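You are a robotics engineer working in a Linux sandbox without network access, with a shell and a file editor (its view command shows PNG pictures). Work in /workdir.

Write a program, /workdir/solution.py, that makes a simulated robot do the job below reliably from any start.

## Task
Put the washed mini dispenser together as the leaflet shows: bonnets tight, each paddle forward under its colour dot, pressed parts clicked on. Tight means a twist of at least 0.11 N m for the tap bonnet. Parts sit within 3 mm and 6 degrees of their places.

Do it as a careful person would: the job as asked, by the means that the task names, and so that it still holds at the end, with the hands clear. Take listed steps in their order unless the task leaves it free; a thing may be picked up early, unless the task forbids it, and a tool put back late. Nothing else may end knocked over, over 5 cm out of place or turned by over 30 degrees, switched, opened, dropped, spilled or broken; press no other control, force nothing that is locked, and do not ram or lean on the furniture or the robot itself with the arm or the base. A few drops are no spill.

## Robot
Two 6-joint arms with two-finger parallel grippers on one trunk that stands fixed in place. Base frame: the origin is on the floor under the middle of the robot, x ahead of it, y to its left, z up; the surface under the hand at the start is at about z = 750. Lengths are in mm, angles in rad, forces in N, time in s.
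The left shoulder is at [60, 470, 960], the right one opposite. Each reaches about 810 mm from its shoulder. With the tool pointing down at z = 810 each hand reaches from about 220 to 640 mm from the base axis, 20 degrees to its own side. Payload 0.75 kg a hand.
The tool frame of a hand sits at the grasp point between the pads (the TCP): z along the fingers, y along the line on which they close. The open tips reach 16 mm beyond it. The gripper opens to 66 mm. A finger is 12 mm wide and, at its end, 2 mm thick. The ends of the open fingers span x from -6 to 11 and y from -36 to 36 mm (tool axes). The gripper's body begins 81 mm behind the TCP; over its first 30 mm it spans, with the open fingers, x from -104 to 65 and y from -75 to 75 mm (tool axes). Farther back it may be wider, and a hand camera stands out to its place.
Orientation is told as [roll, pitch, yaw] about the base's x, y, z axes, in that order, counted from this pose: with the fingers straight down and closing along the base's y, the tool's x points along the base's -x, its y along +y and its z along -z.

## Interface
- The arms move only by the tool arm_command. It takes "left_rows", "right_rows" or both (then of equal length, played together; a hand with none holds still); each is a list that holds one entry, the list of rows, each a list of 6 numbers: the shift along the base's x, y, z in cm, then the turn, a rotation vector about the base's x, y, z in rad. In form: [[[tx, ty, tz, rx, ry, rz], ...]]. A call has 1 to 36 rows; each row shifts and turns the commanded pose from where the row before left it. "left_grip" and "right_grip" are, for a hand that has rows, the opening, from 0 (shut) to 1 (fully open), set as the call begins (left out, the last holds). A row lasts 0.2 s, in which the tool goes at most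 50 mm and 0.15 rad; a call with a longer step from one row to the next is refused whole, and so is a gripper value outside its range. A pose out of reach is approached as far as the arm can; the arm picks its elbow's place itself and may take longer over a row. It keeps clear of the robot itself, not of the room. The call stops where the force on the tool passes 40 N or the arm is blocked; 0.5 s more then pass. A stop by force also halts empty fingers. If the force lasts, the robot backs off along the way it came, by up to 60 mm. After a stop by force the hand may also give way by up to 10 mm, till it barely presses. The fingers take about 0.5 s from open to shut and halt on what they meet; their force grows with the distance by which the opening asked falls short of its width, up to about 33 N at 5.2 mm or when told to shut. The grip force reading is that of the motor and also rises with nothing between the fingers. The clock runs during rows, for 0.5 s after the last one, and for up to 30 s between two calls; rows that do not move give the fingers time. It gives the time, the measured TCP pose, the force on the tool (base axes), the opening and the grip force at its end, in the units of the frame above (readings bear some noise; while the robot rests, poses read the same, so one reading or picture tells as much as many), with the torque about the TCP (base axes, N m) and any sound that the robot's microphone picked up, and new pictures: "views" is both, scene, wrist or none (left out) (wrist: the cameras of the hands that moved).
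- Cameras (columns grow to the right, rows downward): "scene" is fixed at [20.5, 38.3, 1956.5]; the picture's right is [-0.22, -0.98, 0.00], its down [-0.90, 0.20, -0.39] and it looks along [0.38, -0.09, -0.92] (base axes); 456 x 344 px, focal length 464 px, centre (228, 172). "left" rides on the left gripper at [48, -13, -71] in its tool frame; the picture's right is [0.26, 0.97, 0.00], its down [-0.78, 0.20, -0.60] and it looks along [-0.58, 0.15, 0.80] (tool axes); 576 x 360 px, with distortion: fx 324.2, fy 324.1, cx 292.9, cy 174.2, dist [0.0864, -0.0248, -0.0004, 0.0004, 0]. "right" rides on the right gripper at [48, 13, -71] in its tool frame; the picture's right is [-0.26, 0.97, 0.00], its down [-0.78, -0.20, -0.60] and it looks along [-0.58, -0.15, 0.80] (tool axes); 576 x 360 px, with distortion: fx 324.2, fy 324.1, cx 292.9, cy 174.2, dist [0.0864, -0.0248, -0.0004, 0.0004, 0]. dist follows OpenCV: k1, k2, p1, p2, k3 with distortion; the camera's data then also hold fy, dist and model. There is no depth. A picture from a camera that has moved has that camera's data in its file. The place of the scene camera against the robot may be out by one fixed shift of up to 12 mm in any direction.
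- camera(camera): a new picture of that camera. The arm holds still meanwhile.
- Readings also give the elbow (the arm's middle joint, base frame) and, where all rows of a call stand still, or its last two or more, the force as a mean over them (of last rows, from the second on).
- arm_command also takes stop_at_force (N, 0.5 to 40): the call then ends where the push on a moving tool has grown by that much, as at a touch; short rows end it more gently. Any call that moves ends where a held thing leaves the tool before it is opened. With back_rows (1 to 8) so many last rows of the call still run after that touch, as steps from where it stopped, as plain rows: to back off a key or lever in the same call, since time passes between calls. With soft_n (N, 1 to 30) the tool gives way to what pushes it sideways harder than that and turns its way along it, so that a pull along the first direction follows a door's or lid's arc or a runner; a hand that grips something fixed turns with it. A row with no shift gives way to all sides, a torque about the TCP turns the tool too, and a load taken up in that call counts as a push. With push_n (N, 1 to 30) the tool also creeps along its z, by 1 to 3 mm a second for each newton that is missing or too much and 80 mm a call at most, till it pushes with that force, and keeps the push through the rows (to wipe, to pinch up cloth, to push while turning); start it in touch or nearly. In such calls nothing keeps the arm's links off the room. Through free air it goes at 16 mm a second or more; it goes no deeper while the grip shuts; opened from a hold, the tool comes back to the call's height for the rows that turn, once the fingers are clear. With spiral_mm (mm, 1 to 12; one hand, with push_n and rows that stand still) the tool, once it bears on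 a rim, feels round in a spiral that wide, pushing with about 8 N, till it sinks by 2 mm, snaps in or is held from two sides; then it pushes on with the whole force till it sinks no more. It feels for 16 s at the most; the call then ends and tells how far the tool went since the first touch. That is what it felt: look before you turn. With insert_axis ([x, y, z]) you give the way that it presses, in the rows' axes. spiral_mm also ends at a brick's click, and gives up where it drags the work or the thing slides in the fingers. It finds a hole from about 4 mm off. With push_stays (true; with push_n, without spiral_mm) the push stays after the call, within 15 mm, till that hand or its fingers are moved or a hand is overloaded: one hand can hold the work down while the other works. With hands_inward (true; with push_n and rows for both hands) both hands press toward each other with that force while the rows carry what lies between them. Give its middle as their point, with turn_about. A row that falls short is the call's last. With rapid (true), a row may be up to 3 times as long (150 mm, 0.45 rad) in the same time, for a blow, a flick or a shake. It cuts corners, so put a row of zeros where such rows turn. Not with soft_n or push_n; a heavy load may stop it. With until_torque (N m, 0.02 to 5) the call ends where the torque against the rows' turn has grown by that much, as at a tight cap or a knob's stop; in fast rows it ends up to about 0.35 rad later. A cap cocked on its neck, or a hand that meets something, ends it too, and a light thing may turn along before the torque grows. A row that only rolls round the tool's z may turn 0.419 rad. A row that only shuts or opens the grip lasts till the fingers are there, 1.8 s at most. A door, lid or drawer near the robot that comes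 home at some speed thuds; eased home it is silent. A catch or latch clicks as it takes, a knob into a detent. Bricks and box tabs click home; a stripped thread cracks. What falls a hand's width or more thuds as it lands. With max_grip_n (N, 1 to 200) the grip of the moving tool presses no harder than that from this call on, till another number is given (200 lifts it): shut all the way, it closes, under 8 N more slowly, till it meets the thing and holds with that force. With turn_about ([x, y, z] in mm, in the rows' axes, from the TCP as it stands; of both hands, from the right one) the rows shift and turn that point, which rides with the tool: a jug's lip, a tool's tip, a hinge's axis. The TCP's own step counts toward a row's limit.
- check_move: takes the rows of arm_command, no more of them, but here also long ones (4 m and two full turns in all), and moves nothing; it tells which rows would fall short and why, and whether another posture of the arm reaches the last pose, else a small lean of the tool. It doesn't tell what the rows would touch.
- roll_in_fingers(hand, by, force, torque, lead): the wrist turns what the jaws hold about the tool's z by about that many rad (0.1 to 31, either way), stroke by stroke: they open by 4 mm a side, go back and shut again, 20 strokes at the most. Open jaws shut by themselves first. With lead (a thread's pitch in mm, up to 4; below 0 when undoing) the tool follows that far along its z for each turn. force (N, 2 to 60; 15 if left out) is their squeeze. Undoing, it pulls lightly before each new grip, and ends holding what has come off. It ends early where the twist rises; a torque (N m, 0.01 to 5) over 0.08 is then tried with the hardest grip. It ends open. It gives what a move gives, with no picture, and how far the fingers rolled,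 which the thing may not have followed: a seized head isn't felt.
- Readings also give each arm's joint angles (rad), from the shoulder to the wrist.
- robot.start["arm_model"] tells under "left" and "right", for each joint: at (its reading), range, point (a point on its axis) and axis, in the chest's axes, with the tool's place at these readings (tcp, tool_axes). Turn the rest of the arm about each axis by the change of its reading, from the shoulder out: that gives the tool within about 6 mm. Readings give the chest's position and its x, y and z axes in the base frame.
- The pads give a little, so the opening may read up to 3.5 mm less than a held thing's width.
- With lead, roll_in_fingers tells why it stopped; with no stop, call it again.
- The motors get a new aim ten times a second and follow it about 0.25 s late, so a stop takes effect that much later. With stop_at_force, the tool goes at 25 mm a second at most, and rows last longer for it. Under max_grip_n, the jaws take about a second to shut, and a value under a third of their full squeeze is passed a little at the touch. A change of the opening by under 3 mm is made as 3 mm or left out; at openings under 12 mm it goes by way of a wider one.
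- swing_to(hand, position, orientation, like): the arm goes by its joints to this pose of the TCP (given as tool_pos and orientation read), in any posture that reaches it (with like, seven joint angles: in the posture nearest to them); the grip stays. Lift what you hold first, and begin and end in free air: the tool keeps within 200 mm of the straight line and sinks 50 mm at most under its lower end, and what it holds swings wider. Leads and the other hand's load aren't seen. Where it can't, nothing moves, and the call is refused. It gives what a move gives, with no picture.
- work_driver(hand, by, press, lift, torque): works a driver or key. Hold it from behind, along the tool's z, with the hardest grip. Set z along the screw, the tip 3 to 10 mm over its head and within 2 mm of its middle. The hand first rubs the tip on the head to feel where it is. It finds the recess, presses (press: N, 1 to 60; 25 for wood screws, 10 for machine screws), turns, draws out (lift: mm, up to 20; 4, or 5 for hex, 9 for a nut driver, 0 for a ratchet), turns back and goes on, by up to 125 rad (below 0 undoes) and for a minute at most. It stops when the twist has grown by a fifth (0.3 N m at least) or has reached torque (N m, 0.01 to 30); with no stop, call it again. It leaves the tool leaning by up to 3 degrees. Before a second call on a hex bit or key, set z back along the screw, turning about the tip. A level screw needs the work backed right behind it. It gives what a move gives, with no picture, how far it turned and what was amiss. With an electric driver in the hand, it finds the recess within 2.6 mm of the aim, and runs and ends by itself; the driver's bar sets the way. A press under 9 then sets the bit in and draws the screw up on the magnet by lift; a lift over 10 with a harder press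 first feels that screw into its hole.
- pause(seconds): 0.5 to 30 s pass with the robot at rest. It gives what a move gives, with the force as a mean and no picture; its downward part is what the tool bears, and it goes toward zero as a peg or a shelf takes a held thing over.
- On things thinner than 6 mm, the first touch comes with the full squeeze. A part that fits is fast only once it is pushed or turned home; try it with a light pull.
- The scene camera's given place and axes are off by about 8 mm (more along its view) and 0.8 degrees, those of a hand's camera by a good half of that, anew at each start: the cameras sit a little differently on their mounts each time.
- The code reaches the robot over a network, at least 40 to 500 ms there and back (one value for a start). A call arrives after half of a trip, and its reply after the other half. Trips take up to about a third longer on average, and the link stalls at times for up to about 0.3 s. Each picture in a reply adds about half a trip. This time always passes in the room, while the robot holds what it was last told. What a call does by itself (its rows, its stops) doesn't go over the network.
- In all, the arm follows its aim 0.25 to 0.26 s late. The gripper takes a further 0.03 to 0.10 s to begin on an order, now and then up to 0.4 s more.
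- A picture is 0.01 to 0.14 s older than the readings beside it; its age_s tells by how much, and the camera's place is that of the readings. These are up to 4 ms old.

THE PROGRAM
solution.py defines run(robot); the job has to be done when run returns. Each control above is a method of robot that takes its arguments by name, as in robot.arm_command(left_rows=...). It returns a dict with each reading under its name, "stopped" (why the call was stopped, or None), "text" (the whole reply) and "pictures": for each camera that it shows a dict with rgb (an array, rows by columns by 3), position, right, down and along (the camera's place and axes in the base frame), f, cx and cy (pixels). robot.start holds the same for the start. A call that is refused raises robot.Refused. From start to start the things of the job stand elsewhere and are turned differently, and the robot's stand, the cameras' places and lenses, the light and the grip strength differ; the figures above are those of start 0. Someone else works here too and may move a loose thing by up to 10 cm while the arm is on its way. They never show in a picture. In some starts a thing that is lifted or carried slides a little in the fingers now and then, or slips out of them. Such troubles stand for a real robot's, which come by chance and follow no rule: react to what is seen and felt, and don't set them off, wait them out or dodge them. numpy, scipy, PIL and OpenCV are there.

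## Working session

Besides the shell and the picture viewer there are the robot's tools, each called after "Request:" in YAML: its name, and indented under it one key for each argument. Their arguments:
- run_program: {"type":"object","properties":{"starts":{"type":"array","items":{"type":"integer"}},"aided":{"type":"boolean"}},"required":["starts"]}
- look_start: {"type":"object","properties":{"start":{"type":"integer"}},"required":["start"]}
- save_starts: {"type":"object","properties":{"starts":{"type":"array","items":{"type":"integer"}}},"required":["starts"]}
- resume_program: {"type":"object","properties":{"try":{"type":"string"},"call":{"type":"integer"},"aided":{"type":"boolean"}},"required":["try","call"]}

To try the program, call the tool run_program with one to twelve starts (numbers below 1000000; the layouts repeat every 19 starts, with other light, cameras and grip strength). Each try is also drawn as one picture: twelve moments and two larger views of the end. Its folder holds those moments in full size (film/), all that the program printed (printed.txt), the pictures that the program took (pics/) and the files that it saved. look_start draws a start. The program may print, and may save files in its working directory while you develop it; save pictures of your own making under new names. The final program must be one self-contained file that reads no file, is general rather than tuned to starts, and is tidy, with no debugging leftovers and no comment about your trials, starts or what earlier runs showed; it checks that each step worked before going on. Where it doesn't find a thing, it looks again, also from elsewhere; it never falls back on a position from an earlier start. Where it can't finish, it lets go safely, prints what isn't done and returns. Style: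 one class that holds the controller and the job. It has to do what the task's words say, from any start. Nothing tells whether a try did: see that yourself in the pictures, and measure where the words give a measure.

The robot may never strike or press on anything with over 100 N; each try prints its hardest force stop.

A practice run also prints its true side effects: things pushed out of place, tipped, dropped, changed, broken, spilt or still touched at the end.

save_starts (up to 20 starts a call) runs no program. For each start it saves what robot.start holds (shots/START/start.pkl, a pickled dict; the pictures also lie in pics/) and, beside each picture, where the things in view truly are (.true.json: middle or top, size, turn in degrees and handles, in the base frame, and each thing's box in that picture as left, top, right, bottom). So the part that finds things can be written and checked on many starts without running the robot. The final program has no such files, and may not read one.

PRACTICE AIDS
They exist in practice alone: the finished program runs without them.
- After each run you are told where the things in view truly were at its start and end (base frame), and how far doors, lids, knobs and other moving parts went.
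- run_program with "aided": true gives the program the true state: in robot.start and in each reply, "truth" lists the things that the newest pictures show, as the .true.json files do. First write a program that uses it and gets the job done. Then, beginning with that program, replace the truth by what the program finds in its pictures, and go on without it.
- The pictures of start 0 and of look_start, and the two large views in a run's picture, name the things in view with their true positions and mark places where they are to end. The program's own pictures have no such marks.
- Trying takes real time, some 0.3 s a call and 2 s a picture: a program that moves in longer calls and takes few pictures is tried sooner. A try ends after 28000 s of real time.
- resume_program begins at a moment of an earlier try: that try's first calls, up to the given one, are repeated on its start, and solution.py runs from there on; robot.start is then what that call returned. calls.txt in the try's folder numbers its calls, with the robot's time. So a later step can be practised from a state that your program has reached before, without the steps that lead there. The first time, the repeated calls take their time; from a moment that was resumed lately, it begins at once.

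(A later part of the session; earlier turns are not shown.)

```bash
cd /workdir; cat dev/mk.sh dev/devkit.py dev/x4.py dev/ed.py dev/load.py dev/s1.py dev/k6.py; ls runs; ls runs/012_start0 | head -30
```

```text
#!/bin/bash
cd /workdir; cat src/[a-y]_*.py dev/devkit.py dev/$1.py > solution.py; python3 -c "import solution"


import pickle, time, traceback, os
np.set_printoptions(linewidth=200, suppress=True, precision=2)
DG = np.array([1, 1, 1, 57.3, 57.3, 57.3])


class Saver(pickle.Pickler):
    def persistent_id(s, o): return 'Thing' if o is Thing else None


class Loader(pickle.Unpickler):
    def persistent_load(s, i): return Thing


class Counted:
    def __init__(s, robot):
        s.robot, s.start, s.Refused, s.n, s.calls, s.truth, s.owner = robot, robot.start, robot.Refused, 0, [], {}, None
        s.note(robot.start)

    def note(s, r):
        for t in r.get('truth') or []:
            L = s.truth.setdefault(t['name'], [])
            L[:] = [u for u in L if np.linalg.norm(np.subtract(u['centre'], t['centre'])) > 12 and t['name'] in ('tap spring', 'tap plunger', 'tap bonnet', 'parts tray')][-3:] + [t]

    def __getattr__(s, name):
        f = getattr(s.robot, name)
        def g(**kw):
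            t = time.time(); r = f(**kw); s.n += 1; s.note(r)
            s.calls.append(dict(n=s.n, name=name, kw=kw, real=time.time() - t, reply={k: v for k, v in r.items() if k != 'pictures'}))
            return r
        return g


class Dev(Assembler):
    def __init__(s, robot):
        s.pics = []; s.tag = ''; s.t0 = time.time(); s.lines = open('dev.txt', 'w')
        super().__init__(Counted(robot))

    def log(s, *a):
        print(f"[{s.robot.n} {time.time()-s.t0:.0f}s]", *a, file=s.lines, flush=True)

    def take_view(s, arm, picture):
        v = super().take_view(arm, picture); v.no = len(s.pics)
        s.pics.append(dict(tag=s.tag, h=arm.name, pic=picture, n=s.robot.n, width=arm.width, joints=v.joints, cam=s.where(arm.camera), tool=s.where(arm), fits=[],
                           things={i: s.where(t) for i, t in enumerate(s.things) if t.anchor is not None}, truth=s.robot.calls[-1]['reply'].get('truth') if s.robot.calls else None))
        return v

    def observe(s, view, thing, *a, **k):
        ok = super().observe(view, thing, *a, **k); f = s.last_fit; name = getattr(thing, 'name', 'fingers')
        s.log('pic', view.no, view.arm.name, name, 'OK' if ok else 'NO', f and f"share {f.share:.2f} n {f.count} surprise {f.surprise:.1f} step {f.step*DG}")
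        s.pics[view.no]['fits'].append((name, ok, inv(s.where(view.arm.camera)) @ s.where(thing)))
        s.pics[view.no]['cam'] = s.where(view.arm.camera); s.pics[view.no]['tool'] = s.where(view.arm)
        return ok

    def state_of(s, tag, arm, part=None, goal=None):
        r = s.reply
        s.log(tag, 'F', np.array(r[arm.name + '_contact_force']), 'T', np.array(r[arm.name + '_torque']), 'w', arm.width, 'lag', ((arm.aim - arm.joints) * 1e3).round(),
              *(['part', step_to(goal, s.where(part)) * DG] if part else []), r['stopped'] or '', *[f'{k}={v}' for k, v in r.items() if 'sound' in k or 'heard' in k])

    def checkpoint(s, name):
        d = {k: v for k, v in vars(s).items() if k not in ('robot', 'pics', 'lines', 't0', 'last_fit')}
        Saver(open(f'cp_{s.robot.n}.pkl', 'wb')).dump(d); s.log('CHECKPOINT', name, s.robot.n)

    def dump(s):
        pickle.dump(dict(pics=s.pics, calls=s.robot.calls, start=s.robot.start), open('log.pkl', 'wb'))


def run(robot):
    if globals().get('RESUME'):
        j = Dev.__new__(Dev); j.pics = []; j.t0 = time.time(); j.lines = open('dev.txt', 'w'); j.robot = Counted(robot)
        vars(j).update(Loader(open('/workdir/runs/' + RESUME + '.pkl', 'rb')).load()); j.robot.n = int(RESUME.split('_')[-1])
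        for p in j.parts: p.kind = KINDS[p.name]; p.shape = p.kind.shape
        j.dispenser.shape = dispenser_model()
    else:
        j = Dev(robot)
    try:
        experiment(j)
    except Exception:
        traceback.print_exc(); j.log(traceback.format_exc())
    j.dump(); print('calls', j.robot.n, 'pics', len(j.pics), 'real', round(time.time() - j.t0))
def setup(j):
    R, L = j.right, j.left
    for arm in (R, L): j.calibrate_camera(j.take_view(arm, j.reply['pictures'][arm.name]))
    j.log('park', j.park(L))
    j.log('find', j.find_dispenser(R), j.where(j.dispenser)[:3, 3])
    j.calibrate(R, [((-30, 0, 200), 250, 55, 15), ((-70, 0, 170), 220, 30, -45), ((-70, 0, 170), 220, 45, 15), ((-70, 0, 150), 230, 60, -30)])
    D = j.where(j.dispenser); j.put(j.surroundings, D, doubts(.1, .1, .01, .01))
    j.log('survey', j.survey(R, carried(D, [(20, -290, 10), (-120, -230, 10), (-120, -370, 10), (-60, -300, 10), (20, -200, 10), (20, -390, 10)]), j.parts[4:]))
    for p in j.parts:
        if p.anchor is not None: j.log(p.name, (inv(j.where(j.dispenser)) @ j.where(p))[:3, 3])
    j.checkpoint('surveyed')

def experiment(j):
    setup(j); R = j.right
    for part, tap in zip([p for p in j.parts if p.name == 'plunger'], TAPS.values()):
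        seat = lambda: j.where(j.dispenser) @ frame(tap)
        plan = j.plan(R, part, j.resting(part), [raised(seat(), -30)]); j.log('plan', plan.merit, j.joints_for(R, plan.tool), np.arccos(-plan.tool[2, 2]) / DEG)
        j.log('take', j.take(R, part, plan))
        spin = inv(raised(seat(), -30)) @ plan.goal; spin = spun(heading(spin[:2, 0]))
        tool = lambda h: j.tool_for(R, part, raised(seat() @ spin, h))
        j.log('travel', j.travel(R, j.joints_for(R, tool(22))))
        for h in (8, 3):
            v = j.snap(R); j.observe(v, part); j.observe(v, j.dispenser); j.state_of('seen', R, part, seat() @ spin)
            j.glide(R, tool(h), pace=5.0); j.state_of('glided', R, part, seat() @ spin)
        point = (inv(j.where(R)) @ j.where(part))[:3, 3]
        j.log('settle', j.settle(R, tool(2), point)); j.state_of('settled', R, part, seat() @ spin)
        j.checkpoint('over')
        for h in (-4, -10, -18, -24, -28, -32, -35):
            j.bear(R, tool(h), point, np.zeros(3)); j.state_of(f'bear {h}', R, part, seat() @ spin)
            if (inv(seat()) @ j.where(part))[2, 3] > h + 3: break
        j.snap(R); j.relax(R); j.state_of('relaxed', R, part, seat() @ spin)
        j.grip(R, 24); j.put(part, inv(j.where(j.dispenser)) @ j.where(part), doubts(1, 4, 2, .1), j.dispenser)
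        j.glide(R, raised(j.where(R) @ frame((0, 0, -15)), 25), pace=10.0); j.grip(R, 66)
        v = j.snap(R); j.observe(v, j.dispenser); j.observe(v, part); j.log('rest', step_to(seat() @ spin, j.where(part)) * DG)
        j.checkpoint('placed')
def edit(f,*pairs):
    f='/workdir/'+f; s=open(f).read()
    for a,b in pairs:
        assert a in s,(f,a)
        s=s.replace(a,b)
    open(f,'w').write(s)
def between(f,a,b,new):
    f='/workdir/'+f; s=open(f).read(); i=s.index(a); k=s.index(b,i) if b else len(s)
    open(f,'w').write(s[:i]+new+s[k:])
import sys,glob,pickle,time,os
os.environ.setdefault('OMP_NUM_THREADS','1')
sys.path.insert(0,'/workdir/dev')
SRC=''.join(open(f).read() for f in sorted(glob.glob('/workdir/src/[a-y]_*.py')))
open('/workdir/tmp/all.py','w').write(SRC)
exec(compile(SRC,'/workdir/tmp/all.py','exec'))
np.set_printoptions(linewidth=200,suppress=True,precision=2)
DG=np.array([1,1,1,57.3,57.3,57.3])
def overlay(view,items,box=None,scale=2,rot=True,gain=True,dots=True):
    """items: (shape, pose in camera, blockers)"""
    im=view.rgb.copy()
    if box is None: box=(0,0,576,360)
    x0,y0,x1,y1=[int(v) for v in box]; x0=max(x0,0);y0=max(y0,0)
    im=im[y0:y1,x0:x1]
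    if gain: im=255*np.clip(im/np.percentile(im,99.7),0,1)**0.85
    fr=view.free[y0:y1,x0:x1]; im[(fr==0)&(cv2.dilate(fr,np.ones((3,3)))>0)]=(255,160,0)
    im=cv2.resize(im.astype(np.uint8),None,fx=scale,fy=scale,interpolation=cv2.INTER_CUBIC)
    for sh,T,bl in items:
        P,_=outline(view,sh,T,bl,count=900,spacing=max(7/scale,1.2))
        for u in project(view,P): cv2.circle(im,np.int32(((u-[x0,y0]+.5)*scale-.5)*16),13,(255,0,255),-1,cv2.LINE_AA,4)
    return np.ascontiguousarray(im[::-1,::-1]) if rot else im
def zoom(view,sh,T,bl=(),size=380,pad=1.25,show=True):
    u=project(view,carried(T,sh.points)); c=(u.min(0)+u.max(0))/2; h=max((u.max(0)-u.min(0)).max()/2*pad,14)
    return overlay(view,[(sh,T,bl)] if show else [],(*(c-h),*(c+h)),size/(2*h))
def tile(L,cols,out='/workdir/tmp/a.png',labels=None):
    h=max(i.shape[0] for i in L); w=max(i.shape[1] for i in L)
    S=np.zeros(((len(L)+cols-1)//cols*h,cols*w,3),np.uint8)
    for i,im in enumerate(L):
        S[i//cols*h:i//cols*h+im.shape[0],i%cols*w:i%cols*w+im.shape[1]]=im
        if labels: cv2.putText(S,str(labels[i]),(i%cols*w+4,i//cols*h+16),0,0.5,(255,255,0),1)
    cv2.imwrite(out,S[...,::-1])
exec(open('/workdir/dev/load.py').read())
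log=pickle.load(open(sys.argv[1] if sys.argv[1].endswith('pkl') else f'/workdir/runs/{sys.argv[1]}/log.pkl','rb'))
P=log['pics']
idx=[int(a) for a in sys.argv[2].split(',')] if ',' in sys.argv[2] else list(range(*[int(a) for a in sys.argv[2].split(':')]))
cols=int(sys.argv[3]) if len(sys.argv)>3 else 3
L=[]
for i in idx:
    im=P[i]['pic']['rgb'].astype(np.float32); im=255*np.clip(im/np.percentile(im,99.7),0,1)**0.85
    L.append(np.ascontiguousarray(im.astype(np.uint8)[::-1,::-1]))
tile(L,cols,labels=[f"{i} {P[i]['tag']} n{P[i]['n']}" for i in idx])
exec(open('/workdir/dev/lag.py').read().split("if __name__")[0])
np.set_printoptions(formatter={'float':'{:6.1f}'.format})
L=pickle.load(open(f'/workdir/runs/{sys.argv[1]}/log.pkl','rb'))
if len(sys.argv)>4:
    P=pickle.load(open(f'/workdir/runs/{sys.argv[4]}/log.pkl','rb')); n=L['calls'][0]['n']
    L=dict(start=P['start'],calls=[c for c in P['calls'] if c['n']<n]+L['calls'])
T=track(L,'right'); Q=lambda c: np.delete(c['reply']['right_joint angles'],2)
for a,b in zip(T,T[1:]):
    if int(sys.argv[2])<=b[0]<=int(sys.argv[3]): print(b[0],'dc',np.clip((b[1]-a[1])*1e3,-99,99),'dq',np.clip((Q(b[3])-Q(a[3]))*1e3,-99,99),'lag',(b[1]-Q(b[3]))*1e3,np.array(b[3]['reply']['right_contact_force']),'%.1f'%(b[3]['reply']['t']-a[3]['reply']['t']),len(b[3]['kw'].get('right_rows',[[]])[0]))
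print(Q(b[3]))
002_start1
003_start0
004_start0
005_start0
005_start11
006_start6
007_start6
008_start0
009_start0
010_start0
011_start0
012_start0
calls.txt
cp_19.pkl
cp_36.pkl
cp_46.pkl
cp_64.pkl
cp_74.pkl
dev.txt
film
film.png
log.pkl
pics
printed.txt
solution.py
```

View /workdir/runs/012_start0/film.png

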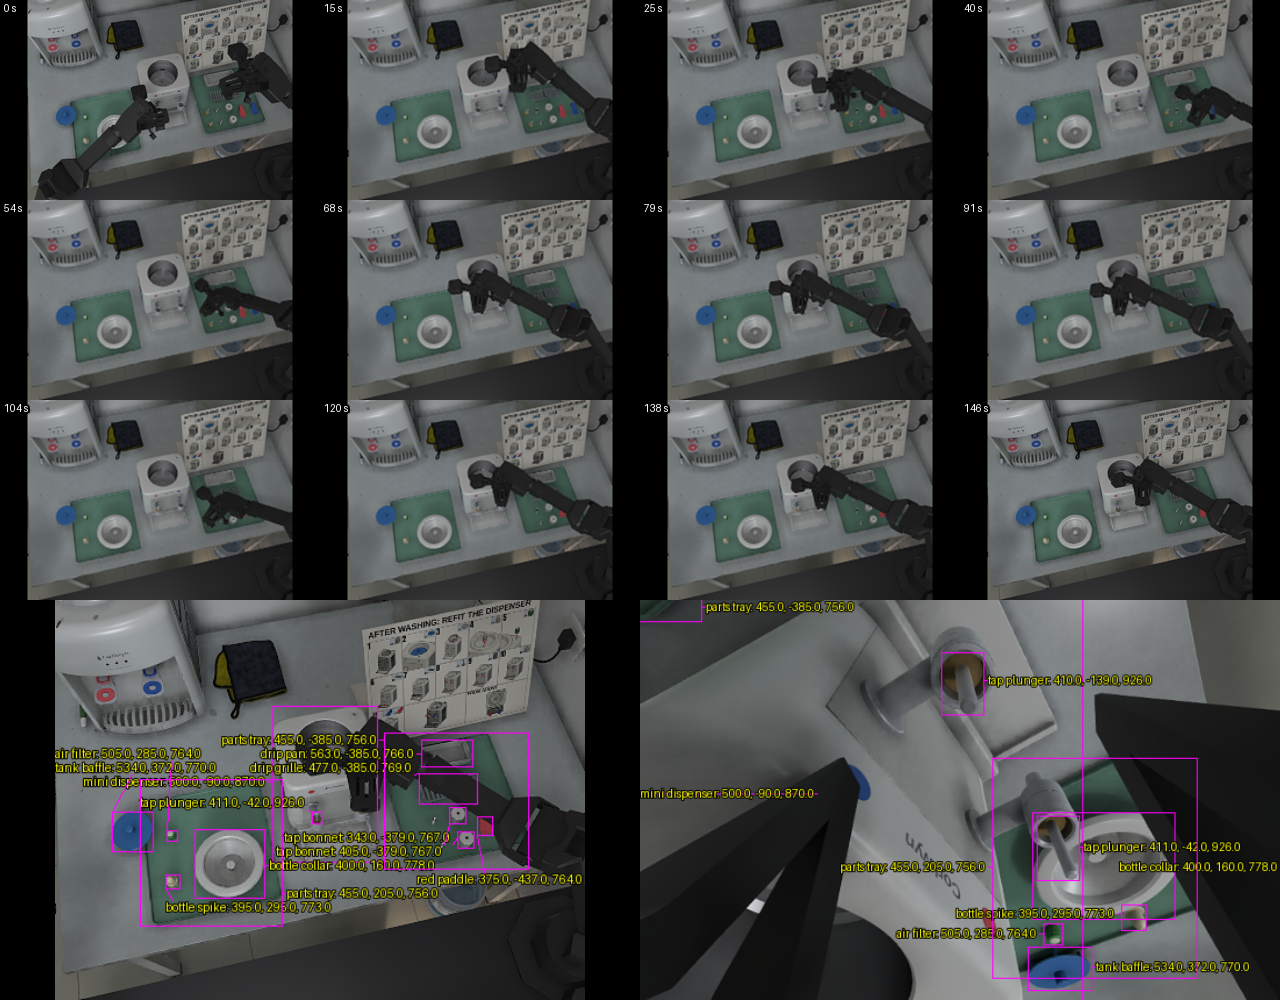

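```bash
cd /workdir; cat dev/lag.py; cut -c1-220 runs/012_start0/dev.txt | tail -75; python3 dev/k6.py 012_start0 19 80
```

```text
exec(open('/workdir/dev/load.py').read())
def rd(r,h):
    T=frame(np.array(r[h+'_tool_pos'])-SHOULDER[h]); T[:3,:3]=Rotation.from_euler('xyz',r[h+'_orientation']).as_matrix()*[-1,1,-1]; return T
def track(L,h):
    C=rd(L['start'],h); out=[]
    for c in L['calls']:
        if c['name']=='camera': continue
        for row in c['kw'].get(h+'_rows',[[]])[0]: C=nudged(C,np.array(row)*[10,10,10,1,1,1])
        if c['reply']['stopped'] and 'measured' in c['reply']['stopped']: C=rd(c['reply'],h)
        if h+'_rows' in c['kw'] or c['name']!='arm_command': out.append((c['n'],inverse(C),inverse(rd(c['reply'],h)),c))
    return out
if __name__=='__main__':
    L=pickle.load(open(sys.argv[1],'rb')); T=track(L,sys.argv[2]); np.set_printoptions(formatter={'float':'{:6.1f}'.format})
    for a,b in zip(T,T[1:]):
        if int(sys.argv[3])<=b[0]<=int(sys.argv[4]): print(b[0],'dc',np.clip((b[1]-a[1])*1e3,-99,99),'dq',np.clip((b[2]-a[2])*1e3,-99,99),'lag',(b[1]-b[2])*1e3,np.array(b[3]['reply'][sys.argv[2]+'_contact_force']))
[19 56s] pic 10 right grille OK share 0.82 n 182 surprise 0.8 step [ 0.16  0.11  0.13  0.05 -0.1   0.01]
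[19 56s] pic 10 right plunger OK share 0.97 n 75 surprise 0.7 step [ 0.1  -0.22  0.33  0.16  0.07  0.04]
[19 56s] pic 10 right spring OK share 0.70 n 33 surprise 0.9 step [-0.11 -0.13 -0.37 -0.17 -0.48 -0.32]
[19 56s] pic 10 right bonnet OK share 0.96 n 96 surprise 0.6 step [-0.09 -0.    0.13 -0.01  0.03 -0.02]
[19 56s] pic 10 right red paddle OK share 0.86 n 66 surprise 0.9 step [ 0.01  0.   -0.06  0.29  0.09  0.22]
[19 56s] pic 10 right spring OK share 0.84 n 44 surprise 1.5 step [-0.14 -1.23  1.52 -1.5   0.46  0.3 ]
[19 56s] survey True
[19 56s] pan [  63.68 -293.89    3.7 ]
[19 56s] grille [ -22.21 -294.16   11.3 ]
[19 56s] plunger [ -94.55 -182.11    3.47]
[19 56s] plunger [-156.8  -182.46    3.77]
[19 56s] spring [ -93.74 -232.06    3.88]
[19 56s] spring [-156.46 -231.59    2.23]
[19 56s] bonnet [ -94.87 -288.49    3.88]
[19 56s] bonnet [-156.73 -288.49    3.92]
[19 56s] red paddle [-104.86 -346.63    3.37]
[19 56s] blue paddle [-106.09 -406.3     4.37]
[19 56s] CHECKPOINT surveyed 19
[19 57s] plan 9.382761765019598 [ 0.49  0.36  2.    0.06  0.68 -0.02] 8.000000000000027
[21 61s] pic 11 right plunger OK share 0.97 n 88 surprise 0.7 step [-0.16 -0.05 -0.21 -0.05 -0.11 -0.08]
[24 67s] at grasp [-0.27  0.25  0.01  0.22 -0.15  0.01]
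[25 68s] width 2.6 33.0
[27 73s] pic 12 right plunger NO share 0.45 n 83 surprise 3.8 step [ 1.76 -2.07  0.04 -1.45 -0.41  0.  ]
[27 73s] take False
[28 83s] travel True
[29 84s] pic 13 right plunger OK share 0.56 n 82 surprise 3.5 step [ 1.67 -1.7   0.76 -0.98 -1.4  -1.2 ]
[29 85s] pic 13 right dispenser OK share 0.85 n 87 surprise 0.8 step [-0.28 -0.03 -0.02  0.05  0.05 -0.06]
[29 85s] seen F [-11.  -13.7  -4.2] T [-0.13  0.17  0.03] w 2.6 lag [ 5. 18. -8. -5. -5. -2.] part [ 0.62  2.54 15.16  0.22 -1.48 -0.04] 
[30 88s] glided F [0.6 2.  2.5] T [-0.04 -0.07 -0.01] w 2.6 lag [-3. 18.  9.  3.  5. -3.] part [-1.32 -1.15  6.5  -0.43  0.51 -0.28] 
[31 89s] pic 14 right plunger OK share 0.62 n 82 surprise 0.7 step [ 0.02 -0.15  0.21  0.25  0.07  0.07]
[31 89s] pic 14 right dispenser OK share 0.90 n 52 surprise 1.1 step [ 0.1  -0.23 -0.11  0.09  0.07 -0.05]
[31 89s] seen F [0.6 2.  2.5] T [-0.04 -0.07 -0.01] w 2.6 lag [-1. 22.  1.  0. 10. -1.] part [-1.18 -1.48  6.43 -0.37  0.71 -0.33] 
[32 91s] glided F [14.1 15.5  3.7] T [-0.1   0.18  0.  ] w 2.6 lag [  3. -30.   9.  -3.  -5.  -3.] part [ 0.81  1.52 -1.   -0.18  0.04  0.02] 
[36 100s] settle 2.176937463080905
[36 100s] settled F [-4.  -3.5 -3.7] T [ 0.21 -0.13  0.  ] w 2.6 lag [ -4. -24.  -9.  -3.  -5.   3.] part [ 1.33  1.72  7.89  0.19 -0.19 -0.17] 
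[36 100s] CHECKPOINT over 36
[37 103s] bear -4 F [ 1.8  3.1 -4.4] T [ 0.37 -0.23 -0.05] w 2.6 lag [ -3. -16. -22.  -4.  17.  -2.] part [ -2.46  -0.26 -12.6   -0.1    0.61  -0.01] 
[38 105s] bear -10 F [10.9 12.6  3.1] T [-0.14  0.23  0.02] w 2.6 lag [ -3. -19. -22.  -3.   7.  -0.] part [  0.21  -0.06 -14.54  -0.06   0.05   0.08] 
[39 108s] bear -18 F [13.6 13.2  7.4] T [-0.1   0.11  0.04] w 2.6 lag [  2.  -8. -16.  -3.  15.   2.] part [ -0.59  -0.12 -19.73   0.22  -0.23  -0.07] 
[40 111s] bear -24 F [-10.1 -10.    6.8] T [ 0.07 -0.19 -0.03] w 2.6 lag [ -3.  29. -16.  -1.   6.  -0.] part [  0.62   1.82 -19.93   0.8   -0.43   0.09] 
[42 115s] relaxed F [6.4 7.4 8.9] T [-0.02 -0.12  0.02] w 2.6 lag [-1.  2. -6.  0.  4. -1.] part [  0.35   1.87 -19.95   0.94  -0.36  -0.  ] 
[46 121s] pic 16 right dispenser OK share 0.93 n 43 surprise 1.1 step [-0.37  0.58 -0.16  0.   -0.01 -0.11]
[46 121s] pic 16 right plunger OK share 0.94 n 69 surprise 3.5 step [-1.93  6.65 -6.38  0.34 -0.65 -0.55]
[46 121s] rest [  0.86  -0.85 -18.34  -0.28  -0.41  -0.05]
[46 121s] CHECKPOINT placed 46
[46 121s] plan 9.84927765795889 [0.58 0.3  2.09 0.05 0.78 0.08] 0.0
[48 129s] pic 17 right plunger OK share 0.96 n 70 surprise 0.8 step [-0.28  0.02  0.24 -0.09 -0.13 -0.08]
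[48 129s] pic 17 right spring OK share 0.91 n 33 surprise 1.2 step [-0.39  0.11 -0.51 -0.14 -0.69 -0.46]
[48 129s] pic 17 right spring OK share 0.61 n 54 surprise 1.3 step [-0.65  0.51 -0.96 -0.25 -0.37 -0.28]
[48 129s] pic 17 right bonnet OK share 0.99 n 135 surprise 1.5 step [ 0.25 -0.06  0.65 -0.09  0.15 -0.05]
[52 137s] at grasp [-1.39 -2.16 -1.07 -0.33  0.44  0.09]
[53 139s] width 2.6 33.1
[55 146s] pic 18 right plunger NO share 0.38 n 80 surprise 3.9 step [ 2.4  -0.43  1.11 -2.06 -0.54 -0.09]
[55 146s] take False
[56 155s] travel True
[57 156s] pic 19 right plunger OK share 0.58 n 78 surprise 4.0 step [ 2.51  0.22  1.02 -1.26 -1.66 -1.24]
[57 156s] pic 19 right dispenser OK share 0.91 n 100 surprise 1.3 step [ 0.03  0.42  0.27 -0.02  0.07  0.09]
[57 156s] seen F [-8.4 -8.8 -2.8] T [-0.16  0.12 -0.04] w 2.6 lag [ 6. 17. -7.  1. -5. -2.] part [ 0.2   1.97 16.42  0.25 -1.22  0.05] 
[58 161s] glided F [1.4 1.9 4.1] T [-0.11  0.11  0.  ] w 2.6 lag [-3. 18.  9.  3. -5. -3.] part [-0.05  0.3   5.99  0.31 -0.06  0.15] 
[59 162s] pic 20 right plunger NO share 0.45 n 80 surprise 0.9 step [ 0.1  -0.01 -0.04  0.06 -0.12  0.25]
[59 162s] pic 20 right dispenser OK share 0.82 n 67 surprise 1.1 step [ 0.18  0.14 -0.16  0.03  0.08  0.01]
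[59 162s] seen F [1.4 1.9 4.1] T [-0.11  0.11  0.  ] w 2.6 lag [-1. 19.  9.  1. -4. -2.] part [ 0.25  0.08  6.05  0.45 -0.11  0.07] 
[60 165s] glided F [-9.9 -9.  -4.7] T [ 0.16 -0.08  0.04] w 2.6 lag [ 3. 18. -9. -3.  5.  3.] part [ 0.09 -0.87  4.39 -0.64 -0.14  0.09] 
[64 175s] settle 0.06612481750105045
[64 175s] settled F [1.7 1.5 0.5] T [ 0.14 -0.12 -0.01] w 2.6 lag [ 2. 17. -9. -3.  5.  3.] part [ 0.06 -0.02  2.51 -0.64  0.38  0.07] 
[64 175s] CHECKPOINT over 64
[65 179s] bear -4 F [11.3 10.9  2.6] T [-0.01  0.03  0.03] w 2.6 lag [ -4. -20.   5.  -3.  -8.  -3.] part [-2.67  0.36 -5.68 -0.02  0.6   0.06] 
[66 182s] bear -10 F [11.3 12.5  2.5] T [-0.03  0.07  0.02] w 2.6 lag [ -4. -15.   4. -11.  -8.  -3.] part [-2.74  0.54 -8.99  0.23  0.41 -0.06] 
[67 190s] bear -18 F [ 8.5  8.4 12.1] T [-0.04  0.17  0.  ] w 2.6 lag [ -3.  26.  -7. -10.   4.  -0.] part [ -2.56   0.19 -18.78   0.33   0.2    0.1 ] 
[68 193s] bear -24 F [-4.8 -2.7  6.6] T [-0.2   0.22  0.03] w 2.6 lag [ -2.  29. -10. -11. -12.   4.] part [ -2.22   0.3  -18.69   0.45   0.16  -0.01] 
[70 196s] relaxed F [ 2.5  2.8 -0.5] T [ 0.2  -0.29 -0.03] w 2.6 lag [-2. -0. -1.  1. -1. -1.] part [ -2.62   0.23 -18.58   0.48   0.28   0.04] 
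[74 204s] pic 22 right dispenser OK share 0.96 n 137 surprise 0.7 step [-0.13  0.43  0.19 -0.04  0.03 -0.01]
[74 204s] pic 22 right plunger OK share 0.85 n 53 surprise 3.8 step [-3.49  2.09 -1.87  0.32 -1.01 -0.7 ]
[74 204s] rest [ -0.81  -1.73 -17.39  -0.41  -0.09  -0.02]
[74 204s] CHECKPOINT placed 74
20 dc [  99.0   99.0  -87.5  -17.8  -99.0   99.0] dq [  99.0   99.0  -85.0  -18.0  -99.0   99.0] lag [   8.1   15.8  -19.4  -13.3   -3.0   17.7] [  -6.0   -3.5    1.0] 3.5 10
22 dc [   0.3   61.1   34.2   23.4  -75.6  -16.3] dq [   1.0   61.0   22.0   25.0  -76.0  -14.0] lag [   7.4   15.9   -7.3  -15.0   -2.6   15.3] [   2.6    0.7    3.9] 2.7 10
23 dc [  -7.7   43.3  -19.9  -11.7  -47.4    8.4] dq [  -5.0   47.0   -7.0   -5.0  -53.0    1.0] lag [   4.7   12.2  -20.1  -21.7    3.0   22.8] [  -6.6   -3.4    2.8] 2.6 10
24 dc [   9.0   -0.1   -0.0    0.7   21.0   -0.9] dq [   4.0    0.0    0.0   -6.0   12.0    2.0] lag [   9.7   12.1  -20.1  -15.0   12.0   19.9] [  -4.7   -3.4    1.5] 1.6 5
25 dc [   0.0    0.0    0.0    0.0    0.0    0.0] dq [   5.0    0.0   -1.0   -8.0    7.0   14.0] lag [   4.7   12.1  -19.1   -7.0    5.0    5.9] [  -7.1   -4.6    1.1] 0.9 1
26 dc [   0.0  -99.0  -31.2   -2.9   99.0    5.4] dq [   0.0  -77.0  -27.0    1.0   99.0   -5.0] lag [   4.7  -20.4  -23.4  -10.9    9.0   16.3] [   0.5    0.2   -6.4] 2.8 11
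28 dc [  99.0   99.0  -99.0   54.6   99.0  -99.0] dq [  99.0   99.0  -99.0   58.0   99.0  -99.0] lag [   6.5   11.4  -32.0  -14.3    4.9    5.5] [ -11.0  -13.7   -4.2] 6.7 27
30 dc [ -18.1   10.9   20.8   26.1   16.2   -8.3] dq [ -13.0   14.0    2.0   21.0   16.0   -5.0] lag [   1.4    8.3  -13.2   -9.1    5.1    2.2] [   0.6    2.0    2.5] 2.7 10
32 dc [   6.4  -50.3   38.3   -7.7  -48.2   -8.5] dq [   2.0   -3.0   31.0   -4.0  -42.0   -7.0] lag [   5.8  -39.0   -5.9  -12.8   -1.1    0.8] [  14.1   15.5    3.7] 2.5 9
33 dc [  -7.1    4.5    2.6    6.8   15.4    0.0] dq [   0.0   -4.0   10.0    2.0    5.0   -2.0] lag [  -1.4  -30.6  -13.2   -8.0    9.3    2.8] [   7.6    8.7   -0.5] 1.6 5
34 dc [  -0.3   -3.1  -24.0   -0.1  -11.6    0.2] dq [  -2.0    0.0  -36.0    2.0    7.0    0.0] lag [   0.3  -33.7   -1.3  -10.1   -9.3    3.0] [  -4.5   -4.4   -5.4] 1.8 6
35 dc [   6.6   45.0   31.3    0.2   15.7    6.3] dq [   2.0   -1.0   38.0    2.0   -7.0    2.0] lag [   5.0   12.3   -7.9  -11.9   13.4    7.3] [   4.0    4.3    6.3] 1.7 6
36 dc [  -6.2  -42.0  -28.3   -4.4   -9.7    0.4] dq [   0.0    1.0  -33.0   -4.0   14.0    5.0] lag [  -1.2  -30.7   -3.2  -12.2  -10.3    2.6] [  -4.0   -3.5   -3.7] 1.8 6
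37 dc [   0.4   -6.3   79.8    6.6  -44.4  -12.3] dq [  -2.0  -12.0   87.0    7.0  -63.0   -7.0] lag [   1.2  -25.0  -10.4  -12.7    8.2   -2.7] [   1.8    3.1   -4.4] 3.1 13
38 dc [   0.0   -2.5    6.6   -6.0  -22.2   -1.2] dq [   0.0    0.0    9.0   -7.0  -16.0   -4.0] lag [   1.2  -27.4  -12.8  -11.7    2.0    0.0] [  10.9   12.6    3.1] 1.6 5
39 dc [   6.0   -1.6   47.5    0.0  -27.9    4.2] dq [   2.0  -14.0   40.0    0.0  -33.0    0.0] lag [   5.2  -15.1   -5.3  -11.6    7.2    4.3] [  13.6   13.2    7.4] 2.8 11
40 dc [  -6.0   35.2    3.4    6.3  -20.7   -7.4] dq [  -2.0   -2.0    5.0    5.0  -12.0   -3.0] lag [   1.2   22.2   -6.9  -10.3   -1.6   -0.1] [ -10.1  -10.0    6.8] 3.1 13
42 dc [   0.3  -29.0   14.8    3.9   -5.9   -0.2] dq [   0.0   -1.0    2.0    2.0   -2.0    0.0] lag [   1.4   -5.8    6.0   -8.4   -5.5   -0.2] [   6.4    7.4    8.9] 1.7 5
43 dc [   0.0    0.0    0.0    0.0    0.0    0.0] dq [   0.0    0.0   25.0    0.0  -15.0    0.0] lag [   1.4   -5.8  -19.0   -8.4    9.5   -0.2] [  -0.1    0.6   -0.1] 1.0 1
44 dc [  -3.7   20.8  -99.0   -3.2   99.0   11.9] dq [  -3.0    8.0  -99.0   -2.0   99.0    3.0] lag [   0.8    6.9  -26.5   -9.6    6.8    8.7] [  -9.4   -9.7   -2.9] 3.3 14
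45 dc [   0.0    0.0    0.0    0.0    0.0    0.0] dq [   0.0    0.0   -2.0    0.0    0.0    4.0] lag [   0.8    6.9  -24.5   -9.6    6.8    4.7] [  -3.9   -3.6   -0.3] 1.5 1
47 dc [ -99.0  -99.0   99.0  -94.5  -99.0   99.0] dq [ -99.0  -99.0   99.0  -99.0  -99.0   99.0] lag [   2.3   22.2   -9.2   -5.1   -2.3    6.6] [   1.7    1.9    4.0] 5.6 22
49 dc [ -10.5   96.2   17.0   16.0  -99.0  -20.6] dq [  -7.0   99.0   19.0   14.0  -99.0  -21.0] lag [  -1.2   17.4  -11.2   -3.1   -2.2    7.0] [  -2.2   -0.5    2.3] 2.6 9
50 dc [  -4.2   38.1   10.3    2.5  -55.5    0.8] dq [  -7.0   37.0    9.0    9.0  -57.0   -7.0] lag [   1.6   18.5   -9.9   -9.6   -0.7   14.8] [   0.5    1.4    4.1] 2.2 8
51 dc [   7.2    0.9    0.6   -6.4   12.6    6.7] dq [   5.0    0.0    5.0   -7.0    1.0    9.0] lag [   3.7   19.4  -14.3   -9.0   10.9   12.5] [   2.3    1.3    2.0] 1.2 3
52 dc [  -0.0    0.7  -21.2    7.1  -11.3   -6.6] dq [   0.0    1.0   -9.0    5.0   -3.0   -2.0] lag [   3.7   19.1  -26.4   -7.0    2.7    7.9] [  -5.7   -4.0    1.1] 1.3 4
53 dc [   0.0    0.0    0.0    0.0    0.0    0.0] dq [   0.0    0.0   -1.0    7.0    0.0   -3.0] lag [   3.7   19.1  -25.4  -14.0    2.7   10.9] [  -5.7   -3.6    2.6] 1.0 1
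54 dc [  -0.0  -99.0  -33.0    2.4   99.0    0.8] dq [   2.0  -80.0  -37.0   -5.0   99.0   10.0] lag [   1.7  -15.1  -21.4   -6.6    4.8    1.7] [   0.0   -0.8   -6.0] 2.8 11
56 dc [  99.0   99.0  -99.0   15.9   99.0  -99.0] dq [  99.0   99.0  -99.0   21.0   99.0  -99.0] lag [   7.7    5.1  -11.9  -11.7  -13.4    1.6] [  -8.4   -8.8   -2.8] 4.8 20
58 dc [ -16.8   14.8   21.6   13.1   -0.2   -8.6] dq [ -12.0   10.0   17.0   15.0  -14.0  -12.0] lag [   2.9    9.9   -7.3  -13.6    0.3    5.1] [   1.4    1.9    4.1] 2.8 10
60 dc [   6.7    5.9  -18.6   -8.8   10.0    8.5] dq [   5.0   11.0  -10.0  -14.0   11.0    5.0] lag [   4.7    4.8  -15.9   -8.4   -0.7    8.6] [  -9.9   -9.0   -4.7] 2.1 7
61 dc [  -7.4    4.4    0.3   11.6  -12.8    0.3] dq [  -2.0    8.0   -9.0   14.0    0.0    5.0] lag [  -0.8    1.2   -6.5  -10.8  -13.5    3.9] [  -9.7   -7.3   -2.3] 1.2 3
62 dc [  -0.9   -0.1    0.0   -8.3   17.9   -9.9] dq [  -3.0    0.0    0.0   -7.0    8.0   -7.0] lag [   1.4    1.1   -6.5  -12.1   -3.6    1.0] [  -7.0   -6.8   -2.3] 1.1 3
63 dc [   6.9   -0.0    0.1    8.7  -11.0    0.2] dq [   2.0    0.0    0.0    6.0   -8.0   -1.0] lag [   6.2    1.1   -6.4   -9.4   -6.6    2.2] [  -2.2   -2.6    0.3] 1.6 5
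64 dc [   0.0    0.1   -0.3   -7.3   17.4    6.7] dq [   1.0    0.0    0.0   -6.0    7.0    1.0] lag [   5.3    1.2   -6.7  -10.7    3.8    7.9] [   1.7    1.5    0.5] 1.1 3
65 dc [  -6.7  -47.5   59.0   10.1  -51.3   -8.0] dq [  -1.0  -10.0   46.0    9.0  -40.0   -1.0] lag [  -0.5  -36.3    6.4   -9.6   -7.5    1.0] [  11.3   10.9    2.6] 2.4 9
66 dc [   0.1   -0.3   18.3   -6.2  -19.5    0.0] dq [   0.0   -5.0   19.0    2.0  -20.0    0.0] lag [  -0.3  -31.6    5.7  -17.7   -7.0    1.0] [  11.3   12.5    2.5] 1.6 5
67 dc [   0.0   38.7   24.7    0.1  -26.0   -1.4] dq [   0.0   -2.0   35.0    0.0  -36.0   -6.0] lag [  -0.3    9.1   -4.5  -17.7    3.0    5.6] [   8.5    8.4   12.1] 3.5 15
68 dc [   0.1    2.5   -1.8   -0.2  -18.7    5.5] dq [   0.0    0.0    0.0    0.0   -2.0    2.0] lag [  -0.2   11.6   -6.4  -17.8  -13.7    9.2] [  -4.8   -2.7    6.6] 1.6 5
70 dc [  -0.1  -29.0    7.6   12.9   13.5   -6.1] dq [  -2.0    0.0    0.0    2.0    2.0    0.0] lag [   1.7  -17.4    1.2   -6.9   -2.2    3.1] [   2.5    2.8   -0.5] 1.6 5
71 dc [   0.0    0.0    0.0    0.0    0.0    0.0] dq [  -2.0    0.0    5.0    5.0    0.0   -3.0] lag [   3.7  -17.4   -3.8  -11.9   -2.2    6.1] [   7.8    7.4    2.3] 1.0 1
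72 dc [  -4.3  -19.9  -99.0    0.0   99.0    6.6] dq [  -2.0   -2.0  -99.0    0.0   99.0   10.0] lag [   1.3  -35.3  -14.2  -11.9    2.4    2.7] [  -0.9   -0.6   -5.0] 3.0 12
73 dc [   0.0    0.0    0.0    0.0    0.0    0.0] dq [   0.0   -2.0   -4.0   -2.0    5.0    0.0] lag [   1.3  -33.3  -10.2   -9.9   -2.6    2.7] [   6.2    5.5   -1.7] 1.1 1
[   0.7    0.5    1.1    0.1    1.7   -0.5]
```

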